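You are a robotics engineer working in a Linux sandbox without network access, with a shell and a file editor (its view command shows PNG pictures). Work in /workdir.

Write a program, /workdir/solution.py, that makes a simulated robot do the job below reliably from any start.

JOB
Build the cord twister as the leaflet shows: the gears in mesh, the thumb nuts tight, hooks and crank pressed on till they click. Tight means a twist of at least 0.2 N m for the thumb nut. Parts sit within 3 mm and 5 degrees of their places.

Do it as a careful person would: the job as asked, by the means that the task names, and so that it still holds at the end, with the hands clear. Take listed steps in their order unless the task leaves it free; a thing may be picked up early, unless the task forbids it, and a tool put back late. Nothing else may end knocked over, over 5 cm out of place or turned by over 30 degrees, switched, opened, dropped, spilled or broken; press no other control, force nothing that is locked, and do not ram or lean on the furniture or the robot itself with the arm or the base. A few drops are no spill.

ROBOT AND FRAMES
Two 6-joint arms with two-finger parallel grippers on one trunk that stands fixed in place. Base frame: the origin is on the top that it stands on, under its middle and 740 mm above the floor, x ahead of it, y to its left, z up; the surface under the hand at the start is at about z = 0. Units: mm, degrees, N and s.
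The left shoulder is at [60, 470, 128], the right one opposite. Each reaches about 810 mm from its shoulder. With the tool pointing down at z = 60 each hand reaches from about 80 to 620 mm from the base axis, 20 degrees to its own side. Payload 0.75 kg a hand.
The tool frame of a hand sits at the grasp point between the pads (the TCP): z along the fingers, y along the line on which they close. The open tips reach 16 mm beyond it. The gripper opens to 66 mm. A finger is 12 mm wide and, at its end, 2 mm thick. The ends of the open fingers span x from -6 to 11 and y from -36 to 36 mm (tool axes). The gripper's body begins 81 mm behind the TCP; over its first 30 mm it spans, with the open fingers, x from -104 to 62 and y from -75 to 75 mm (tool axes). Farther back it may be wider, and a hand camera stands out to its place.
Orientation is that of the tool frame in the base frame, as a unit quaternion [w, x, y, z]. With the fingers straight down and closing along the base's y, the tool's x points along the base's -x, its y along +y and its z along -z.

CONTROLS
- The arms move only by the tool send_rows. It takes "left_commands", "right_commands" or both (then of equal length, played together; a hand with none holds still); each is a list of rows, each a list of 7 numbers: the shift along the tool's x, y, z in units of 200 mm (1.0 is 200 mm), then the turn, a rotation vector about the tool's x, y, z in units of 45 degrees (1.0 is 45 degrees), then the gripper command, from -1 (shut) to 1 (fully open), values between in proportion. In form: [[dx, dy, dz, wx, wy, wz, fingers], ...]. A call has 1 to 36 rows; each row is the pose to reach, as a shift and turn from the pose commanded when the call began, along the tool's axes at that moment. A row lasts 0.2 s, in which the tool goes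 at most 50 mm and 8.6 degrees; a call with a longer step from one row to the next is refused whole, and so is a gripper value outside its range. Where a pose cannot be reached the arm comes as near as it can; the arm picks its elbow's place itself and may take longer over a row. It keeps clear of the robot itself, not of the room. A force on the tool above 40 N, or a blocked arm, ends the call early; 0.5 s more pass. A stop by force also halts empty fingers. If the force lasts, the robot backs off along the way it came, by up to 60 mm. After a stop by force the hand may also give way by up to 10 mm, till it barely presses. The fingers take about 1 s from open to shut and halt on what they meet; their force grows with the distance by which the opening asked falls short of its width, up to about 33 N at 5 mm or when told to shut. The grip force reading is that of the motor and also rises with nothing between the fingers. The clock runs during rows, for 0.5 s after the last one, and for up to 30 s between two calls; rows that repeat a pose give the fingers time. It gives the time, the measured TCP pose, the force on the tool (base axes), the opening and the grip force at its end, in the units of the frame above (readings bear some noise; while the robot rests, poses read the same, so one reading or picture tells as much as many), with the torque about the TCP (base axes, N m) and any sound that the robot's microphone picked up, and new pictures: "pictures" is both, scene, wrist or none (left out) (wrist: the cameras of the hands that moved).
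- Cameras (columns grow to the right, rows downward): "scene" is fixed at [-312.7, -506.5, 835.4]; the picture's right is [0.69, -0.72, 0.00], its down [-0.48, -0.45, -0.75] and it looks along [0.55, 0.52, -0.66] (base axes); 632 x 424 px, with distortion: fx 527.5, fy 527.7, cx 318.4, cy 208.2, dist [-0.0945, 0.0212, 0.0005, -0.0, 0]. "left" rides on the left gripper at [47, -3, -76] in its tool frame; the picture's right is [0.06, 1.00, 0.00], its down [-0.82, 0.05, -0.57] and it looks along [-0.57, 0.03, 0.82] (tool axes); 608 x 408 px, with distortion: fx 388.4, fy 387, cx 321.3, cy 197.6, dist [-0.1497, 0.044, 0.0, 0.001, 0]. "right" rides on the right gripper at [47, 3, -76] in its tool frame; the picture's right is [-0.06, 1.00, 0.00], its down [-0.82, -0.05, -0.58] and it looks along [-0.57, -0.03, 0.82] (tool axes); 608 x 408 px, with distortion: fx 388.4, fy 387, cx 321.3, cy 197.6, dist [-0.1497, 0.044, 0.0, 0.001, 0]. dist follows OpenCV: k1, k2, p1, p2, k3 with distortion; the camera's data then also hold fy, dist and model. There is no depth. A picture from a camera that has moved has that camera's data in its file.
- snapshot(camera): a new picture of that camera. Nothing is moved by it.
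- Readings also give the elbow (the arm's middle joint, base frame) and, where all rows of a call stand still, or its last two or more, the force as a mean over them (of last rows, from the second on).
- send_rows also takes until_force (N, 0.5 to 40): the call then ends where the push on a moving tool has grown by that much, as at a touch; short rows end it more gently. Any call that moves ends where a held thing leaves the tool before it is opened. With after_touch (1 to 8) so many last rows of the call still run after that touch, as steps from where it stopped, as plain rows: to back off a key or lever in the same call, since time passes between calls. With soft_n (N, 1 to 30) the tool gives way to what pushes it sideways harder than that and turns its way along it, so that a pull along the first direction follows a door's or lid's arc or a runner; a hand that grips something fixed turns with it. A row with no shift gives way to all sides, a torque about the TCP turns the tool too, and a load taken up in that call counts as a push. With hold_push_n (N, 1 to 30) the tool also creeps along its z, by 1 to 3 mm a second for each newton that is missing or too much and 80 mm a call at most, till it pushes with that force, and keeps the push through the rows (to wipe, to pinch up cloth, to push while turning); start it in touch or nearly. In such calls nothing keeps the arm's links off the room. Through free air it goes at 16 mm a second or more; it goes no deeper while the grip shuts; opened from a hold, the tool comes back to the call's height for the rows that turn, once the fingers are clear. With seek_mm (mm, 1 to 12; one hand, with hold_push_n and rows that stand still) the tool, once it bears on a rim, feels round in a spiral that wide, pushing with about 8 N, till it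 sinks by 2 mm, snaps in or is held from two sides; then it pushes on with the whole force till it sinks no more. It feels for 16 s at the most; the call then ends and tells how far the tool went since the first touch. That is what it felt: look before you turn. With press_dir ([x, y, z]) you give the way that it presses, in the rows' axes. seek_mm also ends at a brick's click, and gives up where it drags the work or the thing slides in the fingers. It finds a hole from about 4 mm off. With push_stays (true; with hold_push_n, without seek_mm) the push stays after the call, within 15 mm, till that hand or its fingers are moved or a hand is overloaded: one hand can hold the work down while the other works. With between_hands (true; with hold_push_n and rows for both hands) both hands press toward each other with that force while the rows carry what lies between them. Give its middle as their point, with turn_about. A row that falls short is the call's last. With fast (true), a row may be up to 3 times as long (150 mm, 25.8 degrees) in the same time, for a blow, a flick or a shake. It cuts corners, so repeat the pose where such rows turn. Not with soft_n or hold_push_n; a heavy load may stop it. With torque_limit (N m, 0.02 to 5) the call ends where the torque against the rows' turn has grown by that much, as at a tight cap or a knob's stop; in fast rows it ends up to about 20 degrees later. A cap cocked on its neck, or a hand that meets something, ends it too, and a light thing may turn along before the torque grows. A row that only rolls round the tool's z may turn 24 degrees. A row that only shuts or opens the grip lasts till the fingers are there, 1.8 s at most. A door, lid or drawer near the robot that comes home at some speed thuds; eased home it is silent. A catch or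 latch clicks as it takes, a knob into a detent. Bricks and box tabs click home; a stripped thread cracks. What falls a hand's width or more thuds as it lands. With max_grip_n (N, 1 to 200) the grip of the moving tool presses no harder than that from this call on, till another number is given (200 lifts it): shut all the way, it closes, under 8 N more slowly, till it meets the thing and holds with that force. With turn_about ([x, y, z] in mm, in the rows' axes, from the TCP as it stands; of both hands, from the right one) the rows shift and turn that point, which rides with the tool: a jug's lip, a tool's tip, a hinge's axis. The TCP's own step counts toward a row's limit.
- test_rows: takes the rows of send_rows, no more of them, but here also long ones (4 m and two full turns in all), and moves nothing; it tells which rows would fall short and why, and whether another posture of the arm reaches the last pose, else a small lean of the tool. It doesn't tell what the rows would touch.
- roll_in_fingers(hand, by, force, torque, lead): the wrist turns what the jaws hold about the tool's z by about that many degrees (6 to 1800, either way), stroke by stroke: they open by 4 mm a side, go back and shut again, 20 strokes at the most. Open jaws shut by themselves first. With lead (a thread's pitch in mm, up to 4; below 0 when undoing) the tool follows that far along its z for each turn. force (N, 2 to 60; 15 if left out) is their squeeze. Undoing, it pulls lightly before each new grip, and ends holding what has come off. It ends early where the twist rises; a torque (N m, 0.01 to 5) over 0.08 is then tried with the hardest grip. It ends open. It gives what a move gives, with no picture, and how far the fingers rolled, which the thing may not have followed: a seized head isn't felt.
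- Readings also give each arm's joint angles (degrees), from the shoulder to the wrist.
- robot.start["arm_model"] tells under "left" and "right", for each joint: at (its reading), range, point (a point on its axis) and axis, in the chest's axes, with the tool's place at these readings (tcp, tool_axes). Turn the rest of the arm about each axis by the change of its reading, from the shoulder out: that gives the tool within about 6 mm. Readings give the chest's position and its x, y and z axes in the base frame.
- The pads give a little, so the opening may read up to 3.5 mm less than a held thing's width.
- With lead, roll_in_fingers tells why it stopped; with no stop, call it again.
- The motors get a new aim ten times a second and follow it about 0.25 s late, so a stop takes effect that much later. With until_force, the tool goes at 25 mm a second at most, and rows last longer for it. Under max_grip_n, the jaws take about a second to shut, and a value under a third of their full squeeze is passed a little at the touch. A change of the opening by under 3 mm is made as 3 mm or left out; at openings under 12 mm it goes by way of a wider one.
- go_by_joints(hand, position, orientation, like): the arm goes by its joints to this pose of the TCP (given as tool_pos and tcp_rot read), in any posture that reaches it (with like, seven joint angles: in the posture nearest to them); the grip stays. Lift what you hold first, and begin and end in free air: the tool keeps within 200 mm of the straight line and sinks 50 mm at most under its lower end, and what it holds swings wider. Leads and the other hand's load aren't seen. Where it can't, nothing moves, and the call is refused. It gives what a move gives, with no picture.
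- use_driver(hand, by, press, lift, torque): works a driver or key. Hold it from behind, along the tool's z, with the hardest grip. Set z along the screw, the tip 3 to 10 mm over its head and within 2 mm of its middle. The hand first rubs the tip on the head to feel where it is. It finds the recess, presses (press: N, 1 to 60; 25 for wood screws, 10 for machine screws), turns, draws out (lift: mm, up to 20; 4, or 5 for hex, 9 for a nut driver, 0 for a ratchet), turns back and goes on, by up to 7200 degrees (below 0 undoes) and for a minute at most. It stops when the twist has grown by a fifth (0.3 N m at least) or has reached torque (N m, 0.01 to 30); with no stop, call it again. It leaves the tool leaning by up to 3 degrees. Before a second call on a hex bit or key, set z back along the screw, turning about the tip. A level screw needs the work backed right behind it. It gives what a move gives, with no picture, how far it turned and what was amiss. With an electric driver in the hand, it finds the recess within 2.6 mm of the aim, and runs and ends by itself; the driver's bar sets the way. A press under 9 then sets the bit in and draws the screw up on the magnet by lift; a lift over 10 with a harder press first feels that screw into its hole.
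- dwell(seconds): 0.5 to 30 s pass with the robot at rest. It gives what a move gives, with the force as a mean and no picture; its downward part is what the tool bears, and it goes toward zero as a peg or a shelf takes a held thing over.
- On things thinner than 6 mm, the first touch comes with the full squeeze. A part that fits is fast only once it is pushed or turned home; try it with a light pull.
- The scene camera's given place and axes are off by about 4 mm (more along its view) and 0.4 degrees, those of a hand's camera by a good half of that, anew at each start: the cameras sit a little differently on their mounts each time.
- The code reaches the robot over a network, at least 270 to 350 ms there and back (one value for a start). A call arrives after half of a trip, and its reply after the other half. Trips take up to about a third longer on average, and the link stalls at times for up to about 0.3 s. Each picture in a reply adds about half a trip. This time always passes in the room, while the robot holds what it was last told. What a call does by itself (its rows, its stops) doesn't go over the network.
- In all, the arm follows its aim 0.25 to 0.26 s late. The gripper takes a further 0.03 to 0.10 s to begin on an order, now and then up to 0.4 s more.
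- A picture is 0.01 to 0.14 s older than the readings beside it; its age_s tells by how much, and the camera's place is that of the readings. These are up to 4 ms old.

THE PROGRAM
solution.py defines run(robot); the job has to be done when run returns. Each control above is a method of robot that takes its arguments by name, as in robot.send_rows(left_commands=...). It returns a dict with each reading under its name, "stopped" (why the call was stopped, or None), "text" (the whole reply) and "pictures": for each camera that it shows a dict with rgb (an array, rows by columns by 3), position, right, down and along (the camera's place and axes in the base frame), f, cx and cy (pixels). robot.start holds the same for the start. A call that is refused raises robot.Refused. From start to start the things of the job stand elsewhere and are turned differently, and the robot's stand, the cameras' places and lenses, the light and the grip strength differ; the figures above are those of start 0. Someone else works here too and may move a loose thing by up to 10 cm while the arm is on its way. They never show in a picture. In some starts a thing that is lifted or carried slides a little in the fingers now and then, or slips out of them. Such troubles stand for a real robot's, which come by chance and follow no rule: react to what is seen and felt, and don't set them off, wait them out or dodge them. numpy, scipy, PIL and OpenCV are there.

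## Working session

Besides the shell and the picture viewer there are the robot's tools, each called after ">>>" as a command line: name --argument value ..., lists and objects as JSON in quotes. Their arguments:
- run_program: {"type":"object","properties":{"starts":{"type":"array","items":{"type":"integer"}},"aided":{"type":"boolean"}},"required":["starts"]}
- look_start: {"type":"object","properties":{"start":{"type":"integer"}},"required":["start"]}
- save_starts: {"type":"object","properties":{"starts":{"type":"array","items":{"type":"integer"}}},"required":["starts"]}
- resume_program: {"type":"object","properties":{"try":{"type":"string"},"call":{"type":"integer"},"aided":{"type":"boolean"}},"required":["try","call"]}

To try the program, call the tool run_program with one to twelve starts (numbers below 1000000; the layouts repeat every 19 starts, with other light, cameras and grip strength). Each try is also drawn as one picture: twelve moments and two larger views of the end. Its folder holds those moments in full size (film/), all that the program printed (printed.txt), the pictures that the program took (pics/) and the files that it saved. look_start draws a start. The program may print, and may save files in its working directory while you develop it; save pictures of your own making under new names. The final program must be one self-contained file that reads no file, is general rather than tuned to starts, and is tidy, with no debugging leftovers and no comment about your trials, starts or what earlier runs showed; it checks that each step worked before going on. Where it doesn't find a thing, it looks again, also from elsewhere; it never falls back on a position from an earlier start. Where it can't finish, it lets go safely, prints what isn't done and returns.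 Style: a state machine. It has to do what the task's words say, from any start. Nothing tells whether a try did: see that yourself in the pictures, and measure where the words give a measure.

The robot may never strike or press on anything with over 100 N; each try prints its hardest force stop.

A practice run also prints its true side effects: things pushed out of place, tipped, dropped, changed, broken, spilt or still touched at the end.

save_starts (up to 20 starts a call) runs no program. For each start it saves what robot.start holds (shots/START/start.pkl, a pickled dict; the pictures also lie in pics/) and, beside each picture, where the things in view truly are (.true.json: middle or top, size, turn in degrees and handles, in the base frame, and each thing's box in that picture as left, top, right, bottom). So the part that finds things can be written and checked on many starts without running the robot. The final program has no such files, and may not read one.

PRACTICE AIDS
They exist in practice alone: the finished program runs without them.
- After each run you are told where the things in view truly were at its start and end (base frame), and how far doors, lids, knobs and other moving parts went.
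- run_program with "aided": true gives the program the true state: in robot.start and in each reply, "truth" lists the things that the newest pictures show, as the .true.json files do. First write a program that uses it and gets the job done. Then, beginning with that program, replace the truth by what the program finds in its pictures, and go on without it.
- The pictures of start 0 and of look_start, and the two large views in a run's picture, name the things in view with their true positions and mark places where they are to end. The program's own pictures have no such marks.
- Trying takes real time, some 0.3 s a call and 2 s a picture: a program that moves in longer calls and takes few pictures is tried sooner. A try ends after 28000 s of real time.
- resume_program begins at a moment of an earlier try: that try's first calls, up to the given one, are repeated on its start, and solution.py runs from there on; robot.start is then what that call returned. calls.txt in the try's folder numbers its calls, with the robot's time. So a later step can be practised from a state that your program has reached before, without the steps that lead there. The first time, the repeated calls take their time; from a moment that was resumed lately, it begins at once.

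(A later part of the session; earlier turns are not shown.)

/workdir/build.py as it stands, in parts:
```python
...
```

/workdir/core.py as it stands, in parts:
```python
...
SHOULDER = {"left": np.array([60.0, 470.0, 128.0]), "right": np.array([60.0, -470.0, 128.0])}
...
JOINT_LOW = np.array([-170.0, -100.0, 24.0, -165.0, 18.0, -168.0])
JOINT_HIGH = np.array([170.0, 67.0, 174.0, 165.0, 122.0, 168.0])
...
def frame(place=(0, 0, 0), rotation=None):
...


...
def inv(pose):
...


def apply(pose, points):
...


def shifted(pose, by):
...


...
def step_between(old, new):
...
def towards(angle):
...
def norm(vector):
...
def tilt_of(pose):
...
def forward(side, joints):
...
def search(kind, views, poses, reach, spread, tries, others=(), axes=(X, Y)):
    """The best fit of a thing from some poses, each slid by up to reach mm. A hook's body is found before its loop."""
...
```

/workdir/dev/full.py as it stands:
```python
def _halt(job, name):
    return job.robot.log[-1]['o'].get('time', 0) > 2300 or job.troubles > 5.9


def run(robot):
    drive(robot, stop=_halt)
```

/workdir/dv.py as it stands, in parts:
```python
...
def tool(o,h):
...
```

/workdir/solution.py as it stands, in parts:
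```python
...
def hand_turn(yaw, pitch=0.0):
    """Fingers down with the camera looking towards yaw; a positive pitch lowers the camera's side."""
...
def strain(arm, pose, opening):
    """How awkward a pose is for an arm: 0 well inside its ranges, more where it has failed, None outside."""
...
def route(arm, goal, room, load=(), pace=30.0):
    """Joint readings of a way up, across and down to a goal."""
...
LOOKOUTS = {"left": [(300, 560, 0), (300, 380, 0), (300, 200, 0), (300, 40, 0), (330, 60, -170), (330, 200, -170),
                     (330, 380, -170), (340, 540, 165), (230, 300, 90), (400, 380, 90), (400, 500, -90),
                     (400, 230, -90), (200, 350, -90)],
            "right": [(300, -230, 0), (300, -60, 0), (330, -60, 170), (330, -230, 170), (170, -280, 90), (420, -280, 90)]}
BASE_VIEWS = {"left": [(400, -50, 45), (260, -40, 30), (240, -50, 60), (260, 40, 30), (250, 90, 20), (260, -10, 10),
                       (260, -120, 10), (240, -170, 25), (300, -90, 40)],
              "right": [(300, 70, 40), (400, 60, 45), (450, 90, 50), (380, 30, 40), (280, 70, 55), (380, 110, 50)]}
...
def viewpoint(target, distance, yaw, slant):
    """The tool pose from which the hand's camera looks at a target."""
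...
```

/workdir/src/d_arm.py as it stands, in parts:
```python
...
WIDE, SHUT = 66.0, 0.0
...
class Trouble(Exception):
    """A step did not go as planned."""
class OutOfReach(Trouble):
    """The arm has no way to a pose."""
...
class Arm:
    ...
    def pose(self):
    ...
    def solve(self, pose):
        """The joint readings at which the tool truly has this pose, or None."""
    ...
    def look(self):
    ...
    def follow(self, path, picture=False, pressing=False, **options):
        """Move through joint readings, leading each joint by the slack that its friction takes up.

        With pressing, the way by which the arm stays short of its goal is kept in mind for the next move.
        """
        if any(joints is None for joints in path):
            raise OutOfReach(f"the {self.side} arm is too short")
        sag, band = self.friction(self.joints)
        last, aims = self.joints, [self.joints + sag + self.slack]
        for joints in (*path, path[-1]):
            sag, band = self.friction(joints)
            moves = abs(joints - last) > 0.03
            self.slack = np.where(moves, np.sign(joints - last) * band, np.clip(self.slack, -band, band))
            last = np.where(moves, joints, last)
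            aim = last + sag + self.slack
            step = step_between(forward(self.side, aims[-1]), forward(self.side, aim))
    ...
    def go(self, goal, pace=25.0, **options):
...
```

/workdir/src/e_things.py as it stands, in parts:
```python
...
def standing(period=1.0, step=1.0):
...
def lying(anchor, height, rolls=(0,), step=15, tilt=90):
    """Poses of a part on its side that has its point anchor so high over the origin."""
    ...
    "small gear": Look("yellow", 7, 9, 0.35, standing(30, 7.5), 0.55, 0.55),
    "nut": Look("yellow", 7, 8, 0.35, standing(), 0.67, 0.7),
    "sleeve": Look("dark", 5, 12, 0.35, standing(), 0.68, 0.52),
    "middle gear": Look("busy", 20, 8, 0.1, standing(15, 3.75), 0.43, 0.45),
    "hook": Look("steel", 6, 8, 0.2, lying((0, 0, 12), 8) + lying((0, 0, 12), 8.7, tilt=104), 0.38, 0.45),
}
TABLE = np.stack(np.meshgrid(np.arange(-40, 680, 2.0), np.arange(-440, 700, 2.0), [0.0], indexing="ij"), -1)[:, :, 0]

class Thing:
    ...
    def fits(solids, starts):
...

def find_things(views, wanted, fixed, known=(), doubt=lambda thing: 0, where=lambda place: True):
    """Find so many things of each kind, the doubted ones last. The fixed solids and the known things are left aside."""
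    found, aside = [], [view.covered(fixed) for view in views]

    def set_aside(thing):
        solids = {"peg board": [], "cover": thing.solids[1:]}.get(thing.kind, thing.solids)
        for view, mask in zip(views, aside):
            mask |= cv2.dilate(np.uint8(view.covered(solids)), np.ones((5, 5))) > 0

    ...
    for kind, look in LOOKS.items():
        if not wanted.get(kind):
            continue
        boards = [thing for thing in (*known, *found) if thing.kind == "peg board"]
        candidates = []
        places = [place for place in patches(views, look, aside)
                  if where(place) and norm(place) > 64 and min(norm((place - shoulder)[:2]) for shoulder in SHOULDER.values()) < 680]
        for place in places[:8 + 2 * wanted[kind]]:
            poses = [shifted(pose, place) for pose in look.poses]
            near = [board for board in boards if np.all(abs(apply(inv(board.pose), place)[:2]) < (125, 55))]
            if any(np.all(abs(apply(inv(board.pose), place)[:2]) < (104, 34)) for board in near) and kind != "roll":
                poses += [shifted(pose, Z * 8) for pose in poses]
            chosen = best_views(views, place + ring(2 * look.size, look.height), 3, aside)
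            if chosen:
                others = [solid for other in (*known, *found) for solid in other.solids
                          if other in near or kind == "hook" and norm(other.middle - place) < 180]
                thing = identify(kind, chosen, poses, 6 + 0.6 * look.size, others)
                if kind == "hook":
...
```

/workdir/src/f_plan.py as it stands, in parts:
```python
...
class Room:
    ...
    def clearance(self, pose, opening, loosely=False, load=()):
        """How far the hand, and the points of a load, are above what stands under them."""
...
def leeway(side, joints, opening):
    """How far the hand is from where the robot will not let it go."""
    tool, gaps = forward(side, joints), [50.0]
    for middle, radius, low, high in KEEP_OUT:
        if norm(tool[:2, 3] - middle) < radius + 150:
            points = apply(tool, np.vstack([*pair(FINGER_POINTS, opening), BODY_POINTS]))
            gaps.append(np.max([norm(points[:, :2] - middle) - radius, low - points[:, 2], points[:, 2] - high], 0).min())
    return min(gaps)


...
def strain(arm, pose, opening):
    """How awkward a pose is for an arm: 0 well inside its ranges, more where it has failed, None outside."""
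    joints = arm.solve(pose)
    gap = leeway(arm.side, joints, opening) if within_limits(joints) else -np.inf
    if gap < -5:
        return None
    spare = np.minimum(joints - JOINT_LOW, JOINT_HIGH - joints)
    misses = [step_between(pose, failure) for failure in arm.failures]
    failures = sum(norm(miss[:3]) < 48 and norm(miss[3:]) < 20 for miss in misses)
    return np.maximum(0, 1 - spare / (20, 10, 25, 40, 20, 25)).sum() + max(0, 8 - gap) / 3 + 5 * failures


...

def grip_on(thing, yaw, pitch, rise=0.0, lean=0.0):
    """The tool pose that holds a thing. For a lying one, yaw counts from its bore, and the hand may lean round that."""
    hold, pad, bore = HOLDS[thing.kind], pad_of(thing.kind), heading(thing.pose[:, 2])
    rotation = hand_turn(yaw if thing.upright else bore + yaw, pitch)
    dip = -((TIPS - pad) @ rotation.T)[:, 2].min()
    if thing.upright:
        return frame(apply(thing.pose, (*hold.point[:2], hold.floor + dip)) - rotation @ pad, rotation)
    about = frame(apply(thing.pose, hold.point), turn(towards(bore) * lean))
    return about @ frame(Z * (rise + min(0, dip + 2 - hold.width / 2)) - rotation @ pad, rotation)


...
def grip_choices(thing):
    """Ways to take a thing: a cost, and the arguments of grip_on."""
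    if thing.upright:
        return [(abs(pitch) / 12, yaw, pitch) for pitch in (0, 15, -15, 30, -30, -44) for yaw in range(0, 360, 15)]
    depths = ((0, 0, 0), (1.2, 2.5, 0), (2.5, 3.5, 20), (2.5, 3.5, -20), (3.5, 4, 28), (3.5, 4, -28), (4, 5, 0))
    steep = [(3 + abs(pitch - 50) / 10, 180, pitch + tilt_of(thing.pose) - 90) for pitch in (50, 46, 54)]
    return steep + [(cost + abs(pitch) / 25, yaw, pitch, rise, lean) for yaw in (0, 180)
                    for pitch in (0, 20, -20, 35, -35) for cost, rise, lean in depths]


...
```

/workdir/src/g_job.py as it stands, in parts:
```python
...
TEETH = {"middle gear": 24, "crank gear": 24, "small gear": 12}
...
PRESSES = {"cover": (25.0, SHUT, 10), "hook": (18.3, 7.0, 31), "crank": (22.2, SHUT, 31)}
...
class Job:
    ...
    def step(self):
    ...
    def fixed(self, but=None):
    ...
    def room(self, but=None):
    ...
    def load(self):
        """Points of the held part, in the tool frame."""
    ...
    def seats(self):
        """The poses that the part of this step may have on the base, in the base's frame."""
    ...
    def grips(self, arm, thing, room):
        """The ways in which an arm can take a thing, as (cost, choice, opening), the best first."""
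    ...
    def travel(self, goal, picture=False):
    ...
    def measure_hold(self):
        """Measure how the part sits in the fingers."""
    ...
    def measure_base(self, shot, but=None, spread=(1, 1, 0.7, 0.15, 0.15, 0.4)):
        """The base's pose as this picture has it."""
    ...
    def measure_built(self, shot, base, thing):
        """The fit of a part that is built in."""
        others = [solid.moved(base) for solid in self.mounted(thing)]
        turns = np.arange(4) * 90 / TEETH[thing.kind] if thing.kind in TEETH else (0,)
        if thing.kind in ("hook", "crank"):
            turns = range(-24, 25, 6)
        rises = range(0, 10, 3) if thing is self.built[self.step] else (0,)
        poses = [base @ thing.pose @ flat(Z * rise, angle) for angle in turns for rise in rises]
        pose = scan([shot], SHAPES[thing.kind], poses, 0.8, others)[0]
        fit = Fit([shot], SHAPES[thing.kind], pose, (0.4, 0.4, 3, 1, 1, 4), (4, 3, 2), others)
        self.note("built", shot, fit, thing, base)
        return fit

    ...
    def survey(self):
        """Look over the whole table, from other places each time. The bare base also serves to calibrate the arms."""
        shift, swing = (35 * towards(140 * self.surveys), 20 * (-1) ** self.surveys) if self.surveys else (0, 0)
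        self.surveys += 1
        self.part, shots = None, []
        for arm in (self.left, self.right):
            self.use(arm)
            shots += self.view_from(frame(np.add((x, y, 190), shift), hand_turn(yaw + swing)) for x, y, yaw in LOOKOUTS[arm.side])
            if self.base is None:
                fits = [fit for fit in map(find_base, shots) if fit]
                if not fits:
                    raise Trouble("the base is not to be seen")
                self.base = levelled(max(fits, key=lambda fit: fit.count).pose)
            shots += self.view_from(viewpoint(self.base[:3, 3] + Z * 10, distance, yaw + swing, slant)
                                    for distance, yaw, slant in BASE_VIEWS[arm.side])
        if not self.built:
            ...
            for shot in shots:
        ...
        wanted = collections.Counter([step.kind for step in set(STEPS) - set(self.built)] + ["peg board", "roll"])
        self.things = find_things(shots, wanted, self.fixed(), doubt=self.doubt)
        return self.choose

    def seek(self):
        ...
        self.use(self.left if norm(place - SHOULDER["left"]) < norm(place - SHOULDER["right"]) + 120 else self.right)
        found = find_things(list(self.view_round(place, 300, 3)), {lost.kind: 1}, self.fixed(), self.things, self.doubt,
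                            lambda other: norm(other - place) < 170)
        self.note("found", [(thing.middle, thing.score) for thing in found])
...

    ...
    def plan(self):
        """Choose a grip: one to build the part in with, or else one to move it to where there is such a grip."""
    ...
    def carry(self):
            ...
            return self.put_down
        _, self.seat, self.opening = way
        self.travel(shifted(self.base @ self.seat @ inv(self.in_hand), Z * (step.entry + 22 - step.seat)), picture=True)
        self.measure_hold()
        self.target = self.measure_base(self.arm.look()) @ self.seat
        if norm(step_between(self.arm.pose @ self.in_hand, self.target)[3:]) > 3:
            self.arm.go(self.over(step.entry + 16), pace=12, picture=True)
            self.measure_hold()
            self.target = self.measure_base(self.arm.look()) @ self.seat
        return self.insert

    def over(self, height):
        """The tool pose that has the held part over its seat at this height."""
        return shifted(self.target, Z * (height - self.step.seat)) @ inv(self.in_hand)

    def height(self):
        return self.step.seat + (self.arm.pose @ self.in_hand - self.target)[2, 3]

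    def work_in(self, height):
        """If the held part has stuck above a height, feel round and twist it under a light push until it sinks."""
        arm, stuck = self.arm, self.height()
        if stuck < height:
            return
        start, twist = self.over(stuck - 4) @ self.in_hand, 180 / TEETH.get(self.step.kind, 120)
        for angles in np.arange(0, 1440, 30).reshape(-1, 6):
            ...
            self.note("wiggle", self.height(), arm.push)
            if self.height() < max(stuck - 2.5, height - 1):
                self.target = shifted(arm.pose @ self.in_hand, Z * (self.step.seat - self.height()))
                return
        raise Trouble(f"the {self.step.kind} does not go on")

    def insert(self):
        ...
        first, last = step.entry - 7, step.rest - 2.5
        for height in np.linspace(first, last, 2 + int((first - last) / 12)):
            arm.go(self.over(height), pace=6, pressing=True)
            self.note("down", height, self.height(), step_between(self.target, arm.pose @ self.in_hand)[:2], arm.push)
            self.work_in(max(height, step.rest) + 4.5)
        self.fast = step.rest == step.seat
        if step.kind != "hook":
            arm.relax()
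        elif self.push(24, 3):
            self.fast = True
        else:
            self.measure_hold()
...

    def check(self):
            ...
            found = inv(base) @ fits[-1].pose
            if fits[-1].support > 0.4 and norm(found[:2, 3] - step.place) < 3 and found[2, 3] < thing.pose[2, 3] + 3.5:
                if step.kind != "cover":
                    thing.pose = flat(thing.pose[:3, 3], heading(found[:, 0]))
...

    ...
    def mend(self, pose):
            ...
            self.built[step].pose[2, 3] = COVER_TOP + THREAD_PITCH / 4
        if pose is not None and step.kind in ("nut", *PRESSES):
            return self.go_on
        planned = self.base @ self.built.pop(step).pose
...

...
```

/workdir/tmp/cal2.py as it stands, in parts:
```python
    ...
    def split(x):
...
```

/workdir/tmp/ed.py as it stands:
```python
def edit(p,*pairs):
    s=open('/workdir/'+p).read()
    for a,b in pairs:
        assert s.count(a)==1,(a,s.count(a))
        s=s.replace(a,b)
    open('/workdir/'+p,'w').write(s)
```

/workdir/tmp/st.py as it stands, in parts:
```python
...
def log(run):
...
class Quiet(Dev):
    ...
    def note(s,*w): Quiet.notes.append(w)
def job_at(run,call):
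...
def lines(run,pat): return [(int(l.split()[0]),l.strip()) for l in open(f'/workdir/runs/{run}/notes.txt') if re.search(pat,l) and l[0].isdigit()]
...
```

View /workdir/tmp/a.png

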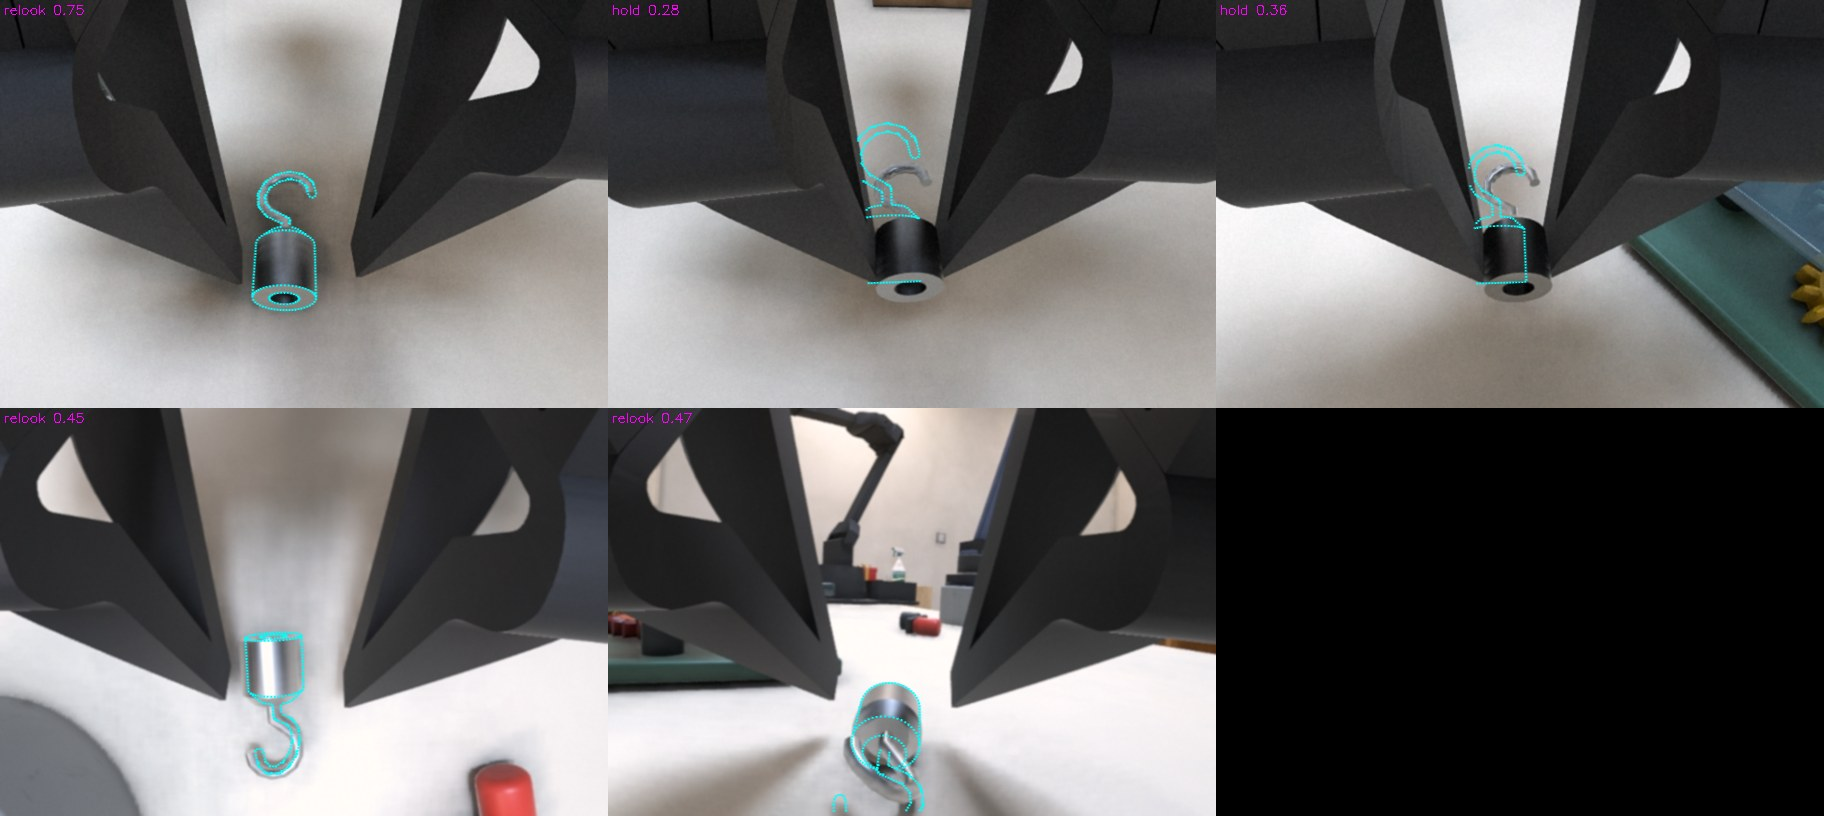

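```bash
cd /workdir; cat > tmp/x.py <<'E'
from st import *
L=log('034_start27')
for i in range(605,616):
    e=L[i];o=e['o'];c=e['args'].get('right_commands')
    print(i,len(c),np.array(c[-1][:3])*200,o['right_tool_pos'],o['right_ft_force'],o['right_joint angles'])
import glob
for side in ('left','right'):
  V=[]
  for f in sorted(glob.glob('runs/03[34]*/notes.txt')):
    s=None
    for l in open(f):
        w=l.split()
        if len(w)>3 and w[1]=='GRASP': s=w[3];k=w[4]
        if len(w)>2 and w[1]=='gripped' and s==side:
            v=np.array(re.search(r'\[(.*)\]',l)[1].split(),float);V.append(v)
            if abs(v[2])>3.2 or norm(v[:2])>2.2: print(f[5:16],w[0],side,k,v)
  V=np.array(V);print(side,len(V),np.percentile(V[:,2],[1,10,50,90,99]))
E
PYTHONPATH=$PYTHONPATH:.:tmp python3 tmp/x.py
```

```text
605 24 [126.04 388.09 136.4 ] [138.3, -45.4, 60.5] [0.4, 1.3, 1.7] [80.8, 19.0, 0.0, 97.3, -3.0, 61.3, -12.4]
606 26 [-42.44  -0.74  16.1 ] [137.8, -2.2, 45.9] [1.1, 1.0, 2.2] [81.4, 27.8, 0.0, 85.8, -2.3, 64.4, 75.6]
607 2 [ 2.18 -1.25 24.56] [136.1, -3.6, 21.3] [-0.2, 1.8, 2.2] [81.6, 29.6, 0.0, 87.9, -2.4, 60.7, 75.6]
608 2 [-5.51 -1.99  8.33] [135.2, -2.8, 15.7] [-1.6, 0.8, 8.8] [81.6, 30.2, 0.0, 88.0, -2.0, 59.9, 78.0]
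609 2 [-1.55 -1.4   7.57] [135.1, -2.6, 15.6] [-1.7, -1.6, 17.0] [81.6, 30.0, 0.0, 88.5, -2.0, 59.2, 78.4]
610 2 [-1.5  -1.63 -0.03] [134.8, -2.8, 15.7] [-3.5, -6.9, 15.8] [81.7, 30.0, 0.0, 88.5, -2.3, 59.3, 79.3]
611 2 [-1.91 -0.96 -0.01] [134.7, -2.8, 15.8] [-4.3, -6.0, 15.5] [82.0, 30.0, 0.0, 88.5, -2.9, 59.4, 79.3]
612 2 [-1.94 -0.91 -0.01] [134.6, -2.8, 15.9] [-4.4, -4.6, 15.8] [82.2, 30.0, 0.0, 88.5, -3.4, 59.4, 79.6]
613 2 [-2.02 -0.86 -0.01] [134.4, -2.7, 16.0] [-4.7, -3.0, 15.2] [82.5, 30.0, 0.0, 88.5, -4.1, 59.4, 80.1]
614 2 [0. 0. 0.] [135.5, 0.2, 16.2] [-4.0, 1.7, 11.7] [82.5, 30.1, 0.0, 88.3, -4.4, 58.7, 80.5]
615 5 [ -3.92   5.21 -53.95] [146.7, -9.9, 43.7] [-0.4, 0.3, -4.2] [81.2, 28.0, 0.0, 85.9, -4.7, 66.0, 79.8]
034_start32 218 left sleeve [-0.2   0.28 -4.29  0.46  0.24 -0.17]
034_start32 644 left hook [ 3.34  0.2   0.1  -0.63  3.06  0.48]
034_start32 704 left hook [ 0.11 -0.27  3.32 -0.38  1.05 -0.  ]
034_start32 804 left crank [ 2.56 -0.01  0.87 -0.64  2.66  0.55]
034_start35 621 left hook [ 2.59 -0.25  0.38 -0.58  2.76  0.15]
left 249 [-3.08 -1.94 -0.34  0.62  2.53]
034_start27 614 right hook [-2.2   0.75  7.56  0.15 -1.6   0.25]
034_start28 652 right crank [ 0.68 -0.01  4.13  0.02 -0.05 -0.06]
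034_start30 646 right hook [-1.81  1.59 -0.49 -1.83 -1.    0.21]
right 14 [-1.69 -1.45 -0.49  2.99  7.11]
```

```bash
cd /workdir; cp -r src tmp/src_old3; cat > tmp/x.py <<'E'
from ed import edit
edit('src/g_job.py',
('''        if norm(step_between(self.arm.pose @ self.in_hand, self.target)[3:]) > 3:
            self.arm.go(self.over(step.entry + 16), pace=12, picture=True)
            self.measure_hold()
            self.target = self.measure_base(self.arm.look()) @ self.seat
        return self.insert
''','''        if norm(step_between(self.arm.pose @ self.in_hand, self.target)[3:]) > 3:
            self.arm.go(self.over(step.entry + 16), pace=12, picture=True)
            self.take_aim()
        return self.insert

    def take_aim(self):
        """Measure the hold and the base, and choose the seat for which the part has to turn least."""
        self.measure_hold()
        base, held = self.measure_base(self.arm.look()), self.arm.pose @ self.in_hand
        self.seat = min(self.seats(), key=lambda seat: norm(step_between(held, base @ seat)[3:]))
        self.target = base @ self.seat
'''),
('''        _, self.seat, self.opening = way
        self.travel(shifted(self.base @ self.seat @ inv(self.in_hand), Z * (step.entry + 22 - step.seat)), picture=True)
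        self.measure_hold()
        self.target = self.measure_base(self.arm.look()) @ self.seat
''','''        _, seat, self.opening = way
        self.travel(shifted(self.base @ seat @ inv(self.in_hand), Z * (step.entry + 22 - step.seat)), picture=True)
        self.take_aim()
'''),
('''        """If the held part has stuck above a height, feel round and twist it under a light push until it sinks."""
        arm, stuck = self.arm, self.height()
        if stuck < height:
            return
''','''        """Feel round with the held part and twist it under a light push; tells whether it sinks towards a height."""
        arm, stuck = self.arm, self.height()
'''),
('''max(stuck - 2.5, height - 1):
                self.target = shifted(arm.pose @ self.in_hand, Z * (self.step.seat - self.height()))
                return
        raise Trouble(f"the {self.step.kind} does not go on")
''','''max(stuck - 2.5, height - 0.5):
                self.target = shifted(arm.pose @ self.in_hand, Z * (self.step.seat - self.height()))
                return True
        return False
'''),
('''        for height in np.linspace(first, last, 2 + int((first - last) / 12)):
            arm.go(self.over(height), pace=6, pressing=True)
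            self.note("down", height, self.height(), step_between(self.target, arm.pose @ self.in_hand)[:2], arm.push)
            self.work_in(max(height, step.rest) + 4.5)
''','''        for height in np.linspace(first, last, 2 + int((first - last) / 12)):
            enough = step.rest + 1.8 if height == last and step.kind not in TEETH else max(height, step.rest) + 4.5
            arm.go(self.over(height), pace=6, pressing=True)
            self.note("down", height, self.height(), step_between(self.target, arm.pose @ self.in_hand)[:2], arm.push)
            while self.height() > enough and self.work_in(enough):
                arm.go(self.over(height), pace=6, pressing=True)
                self.note("again", height, self.height(), arm.push)
            if self.height() > enough + 1.2:
                raise Trouble(f"the {step.kind} does not go on")
'''),
('''            if fits[-1].support > 0.4 and norm(found[:2, 3] - step.place) < 3 and found[2, 3] < thing.pose[2, 3] + 3.5:
''','''            rise = found[2, 3] - thing.pose[2, 3]
            down = rise < 1.8 and tilt_of(found) < 1.6 if step.kind == "cover" else rise < 3.5
            if fits[-1].support > 0.4 and norm(found[:2, 3] - step.place) < 3 and down:
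'''),
('''        if pose is not None and step.kind in ("nut", *PRESSES):
''','''        if pose is not None and step.kind in ("nut", *PRESSES) and (step.kind != "cover" or self.troubles < 3):
'''),
('''        if thing.kind in ("hook", "crank"):
            turns = range(-24, 25, 6)
''','''        if thing.kind in ("hook", "crank"):
            turns = [*range(-24, 25, 6), *range(36, 330, 12)]
'''),
('''{lost.kind: 1}, self.fixed(), self.things, self.doubt,
                            lambda other: norm(other - place) < 170)''','''{lost.kind: 1}, self.fixed(), self.things, self.doubt,
                            lambda other: norm(other - place) < 170, fallen=True)'''),
('''find_things(shots, wanted, self.fixed(), doubt=self.doubt)''','''find_things(shots, wanted, self.fixed(), doubt=self.doubt, fallen=self.surveys > 1)'''),
)
edit('src/e_things.py',
('''standing(), 0.67, 0.7),''','''standing(), 0.67, 0.58),'''),
('''0.38, 0.45),
}
''','''0.38, 0.4),
}
FALLEN = {"sleeve": lying((0, 0, 12.5), 8)[:12]}
'''),
('''where=lambda place: True):''','''where=lambda place: True, fallen=False):'''),
('''            poses = [shifted(pose, place) for pose in look.poses]
''','''            poses = [shifted(pose, place) for pose in look.poses + FALLEN.get(kind, []) * fallen]
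'''))
edit('src/f_plan.py',
('''            gaps.append(np.max([norm(points[:, :2] - middle) - radius, low - points[:, 2], points[:, 2] - high], 0).min())
''','''            points = np.vstack([tool[:3, 3], points])
            outside = np.array([norm(points[:, :2] - middle) - radius, low - points[:, 2], points[:, 2] - high])
            gaps += [outside.max(0).min(), norm(np.maximum(outside[:, 0], 0)) - 16]
'''),
('''max(0, 8 - gap) / 3 + 5 * failures''','''max(0, 8 - gap) / 3 + 3 * max(0, -gap) + 5 * failures'''),
('''def grip_on(thing, yaw, pitch, rise=0.0, lean=0.0):
    """The tool pose that holds a thing. For a lying one, yaw counts from its bore, and the hand may lean round that."""
''','''def grip_on(thing, yaw, pitch, rise=0.0, lean=0.0, short=0.0):
    """The tool pose that holds a thing.

    The hand may stop short of a standing one. For a lying one, yaw counts from its bore, and the hand may lean round that.
    """
'''),
('''        return frame(apply(thing.pose, (*hold.point[:2], hold.floor + dip)) - rotation @ pad, rotation)
''','''        point = apply(thing.pose, (*hold.point[:2], hold.floor + dip + rise)) + short * towards(yaw)
        return frame(point - rotation @ pad, rotation)
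'''),
('''        return [(abs(pitch) / 12, yaw, pitch) for pitch in (0, 15, -15, 30, -30, -44) for yaw in range(0, 360, 15)]
''','''        slants = [(abs(pitch) / 12, pitch) for pitch in (0, 15, -15, 30, -30, -44)]
        slants.append((6, -40, -6 if thing.kind == "sleeve" else 0, 0, 3))
        return [(cost, yaw, *rest) for cost, *rest in slants for yaw in range(0, 360, 15)]
'''))
edit('src/d_arm.py',
('''        if any(joints is None for joints in path):
            raise OutOfReach(f"the {self.side} arm is too short")
''','''        if any(joints is None or np.any((joints < JOINT_LOW - 12) | (joints > JOINT_HIGH + 12)) for joints in path):
            raise OutOfReach(f"the {self.side} arm cannot go that far")
        path = np.clip(path, JOINT_LOW - 3, JOINT_HIGH + 3)
'''))
E
PYTHONPATH=$PYTHONPATH:tmp python3 tmp/x.py; python3 build.py; python3 -c "
import pickle
print(pickle.load(open('shots/0/start.pkl','rb'))['arm_model']['left'])" | cut -c1-1200
cat > tmp/x.py <<'E'
from st import *
for run,call in (('034_start34',264),('034_start27',None),('034_start34',137)):
    if call is None:
        call=[c for c,l in lines(run,'relook sleeve') if abs(float(l.split('[')[1].split()[0])-130)<10][0]
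    job=job_at(run,call);arm=job.left;arm.failures=[];room=job.room();print(job.part.middle,job.choice)
    for cost,choice,op in job.grips(arm,job.part,room)[:5]:
        g=grip_on(job.part,*choice);j=arm.solve(g);p=forward('left',j)
        print('  %.1f'%cost,choice,op,'gap %.1f'%leeway('left',j,30),'r %.1f z %.1f'%(norm((p[:3,3]-SHOULDER['left'])[:2]),p[2,3]),'clear %.1f'%room.clearance(g,op))
    job.use=lambda a:None;t=time.time();job.plan();print(job.choice,job.direct,time.time()-t)
E
PYTHONPATH=$PYTHONPATH:.:tmp python3 tmp/x.py
```

```text
{'at': [13.41, -10.35, 0.0, 84.38, 0.1, 107.05, 13.46], 'range': [[-175.0, 175.0], [-104.0, 70.0], [0.0, 0.0], [2.0, 178.0], [-175.0, 175.0], [-105.0, 126.0], [-175.0, 175.0]], 'point': [[60.0, 470.0, -48.0], [60.0, 470.0, 0.0], [60.0, 470.0, 0.0], [64.6, 468.9, 305.9], [251.6, 424.3, 360.9], [345.1, 402.0, 388.4], [343.2, 402.3, 283.6]], 'axis': [[0.0, 0.0, -1.0], [0.2319, 0.9727, 0.0], [0.0, 0.0, 0.0], [0.2319, 0.9727, 0.0], [-0.9352, 0.223, -0.275], [0.2324, 0.9726, -0.0017], [0.0189, -0.0028, 0.9998]], 'slides': [False, False, False, False, False, False, False], 'tcp': [341.4, 402.6, 188.6], 'tool_axes': [[-0.9998, -0.0012, 0.0181], [-0.0012, 1.0, 0.0028], [-0.0181, 0.0028, -0.9998]]}
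[180.06 431.92  12.26] [330, -15]
  8.1 [0, -40, -6, 0, 3] 30 gap 1.7 r 133.0 z 27.0 clear 5.8
  8.2 [345, -40, -6, 0, 3] 30 gap 1.5 r 131.7 z 26.6 clear 5.8
  9.6 [330, -40, -6, 0, 3] 30 gap 0.1 r 129.7 z 26.1 clear 4.2
  12.9 [0, -44] 30 gap -2.0 r 131.2 z 32.8 clear 6.8
  15.4 [345, -44] 30 gap -2.7 r 129.8 z 32.4 clear 6.8
[0, -40, -6, 0, 3] True 0.6329860687255859
[134.81 365.89  12.79] [300, -30]
  6.2 [315, -44] 30 gap 0.3 r 132.6 z 31.4 clear 7.3
  7.2 [315, -40, -6, 0, 3] 30 gap 4.4 r 134.6 z 25.7 clear 6.3
  7.5 [300, -40, -6, 0, 3] 30 gap 3.5 r 133.2 z 25.3 clear 6.3
  9.8 [300, -44] 30 gap -1.0 r 131.1 z 31.1 clear 7.3
  11.2 [345, -40, -6, 0, 3] 30 gap -0.8 r 135.1 z 26.2 clear 6.3
[315, -44] True 0.06799721717834473
[180.18 432.38  12.69] [330, -30]
  8.3 [0, -40, -6, 0, 3] 30 gap 1.3 r 133.0 z 27.4 clear 6.2
  8.3 [345, -40, -6, 0, 3] 30 gap 1.2 r 131.7 z 27.0 clear 6.2
  10.2 [330, -40, -6, 0, 3] 30 gap -0.2 r 129.7 z 26.5 clear 4.6
  12.8 [0, -44] 30 gap -1.9 r 131.2 z 33.3 clear 7.2
  15.9 [345, -44] 30 gap -2.9 r 129.7 z 32.8 clear 7.2
[0, -40, -6, 0, 3] True 0.727349042892456
```

```bash
cd /workdir; cat > tmp/x.py <<'E'
from ed import edit
edit('src/d_arm.py',
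('''        if any(joints is None or np.any((joints < JOINT_LOW - 12) | (joints > JOINT_HIGH + 12)) for joints in path):
            raise OutOfReach(f"the {self.side} arm cannot go that far")
        path = np.clip(path, JOINT_LOW - 3, JOINT_HIGH + 3)
''','''        if any(joints is None for joints in path):
            raise OutOfReach(f"the {self.side} arm is too short")
        wanted, path = path, np.clip(path, JOINT_LOW - 3, JOINT_HIGH + 3)
        if abs(path - wanted).max() > 10 or abs(np.diff([self.joints, *path], axis=0)).max() > 90:
            raise OutOfReach(f"the {self.side} arm cannot bend that way")
'''))
E
PYTHONPATH=$PYTHONPATH:tmp python3 tmp/x.py; sed -i 's/> 2300/> 2600/' dev/full.py; python3 build.py; python3 build.py dev/full.py; python3 -m py_compile solution.py; cat > tmp/x.py <<'E'
from st import *
# largest joint jumps between path points in earlier runs would show as rows; check the new guard on planned routes
job=job_at('034_start38',300);arm=job.left;room=job.room();bad=0;N=0
P=[frame((x,y,190),hand_turn(yaw)) for x,y,yaw in LOOKOUTS['left']]+[viewpoint(job.base[:3,3]+Z*10,*v) for v in BASE_VIEWS['left']]
P=[p for p in P if strain(arm,p,WIDE) is not None]
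for a,b in zip(P,P[1:]+P[:1]):
    arm.joints=arm.solve(a)
    try: path=route(arm,b,room)
    except OutOfReach: continue
    c=np.clip(path,JOINT_LOW-3,JOINT_HIGH+3);print('%.0f/%.0f'%(abs(c-path).max(),abs(np.diff([arm.joints,*c],axis=0)).max()),end=' ')
E
PYTHONPATH=$PYTHONPATH:.:tmp python3 tmp/x.py; df -h /workdir | tail -1; du -sh runs
```

```text
0/9 0/6 0/10 0/8 0/11 0/6 0/7 0/6 0/7 0/9 0/6 0/9 0/10 0/9 0/9 0/7 0/6 0/8 0/7 0/8 0/6 0/5 /dev/vda        252G  6.1G   76G   8% /
3.7G	runs
```

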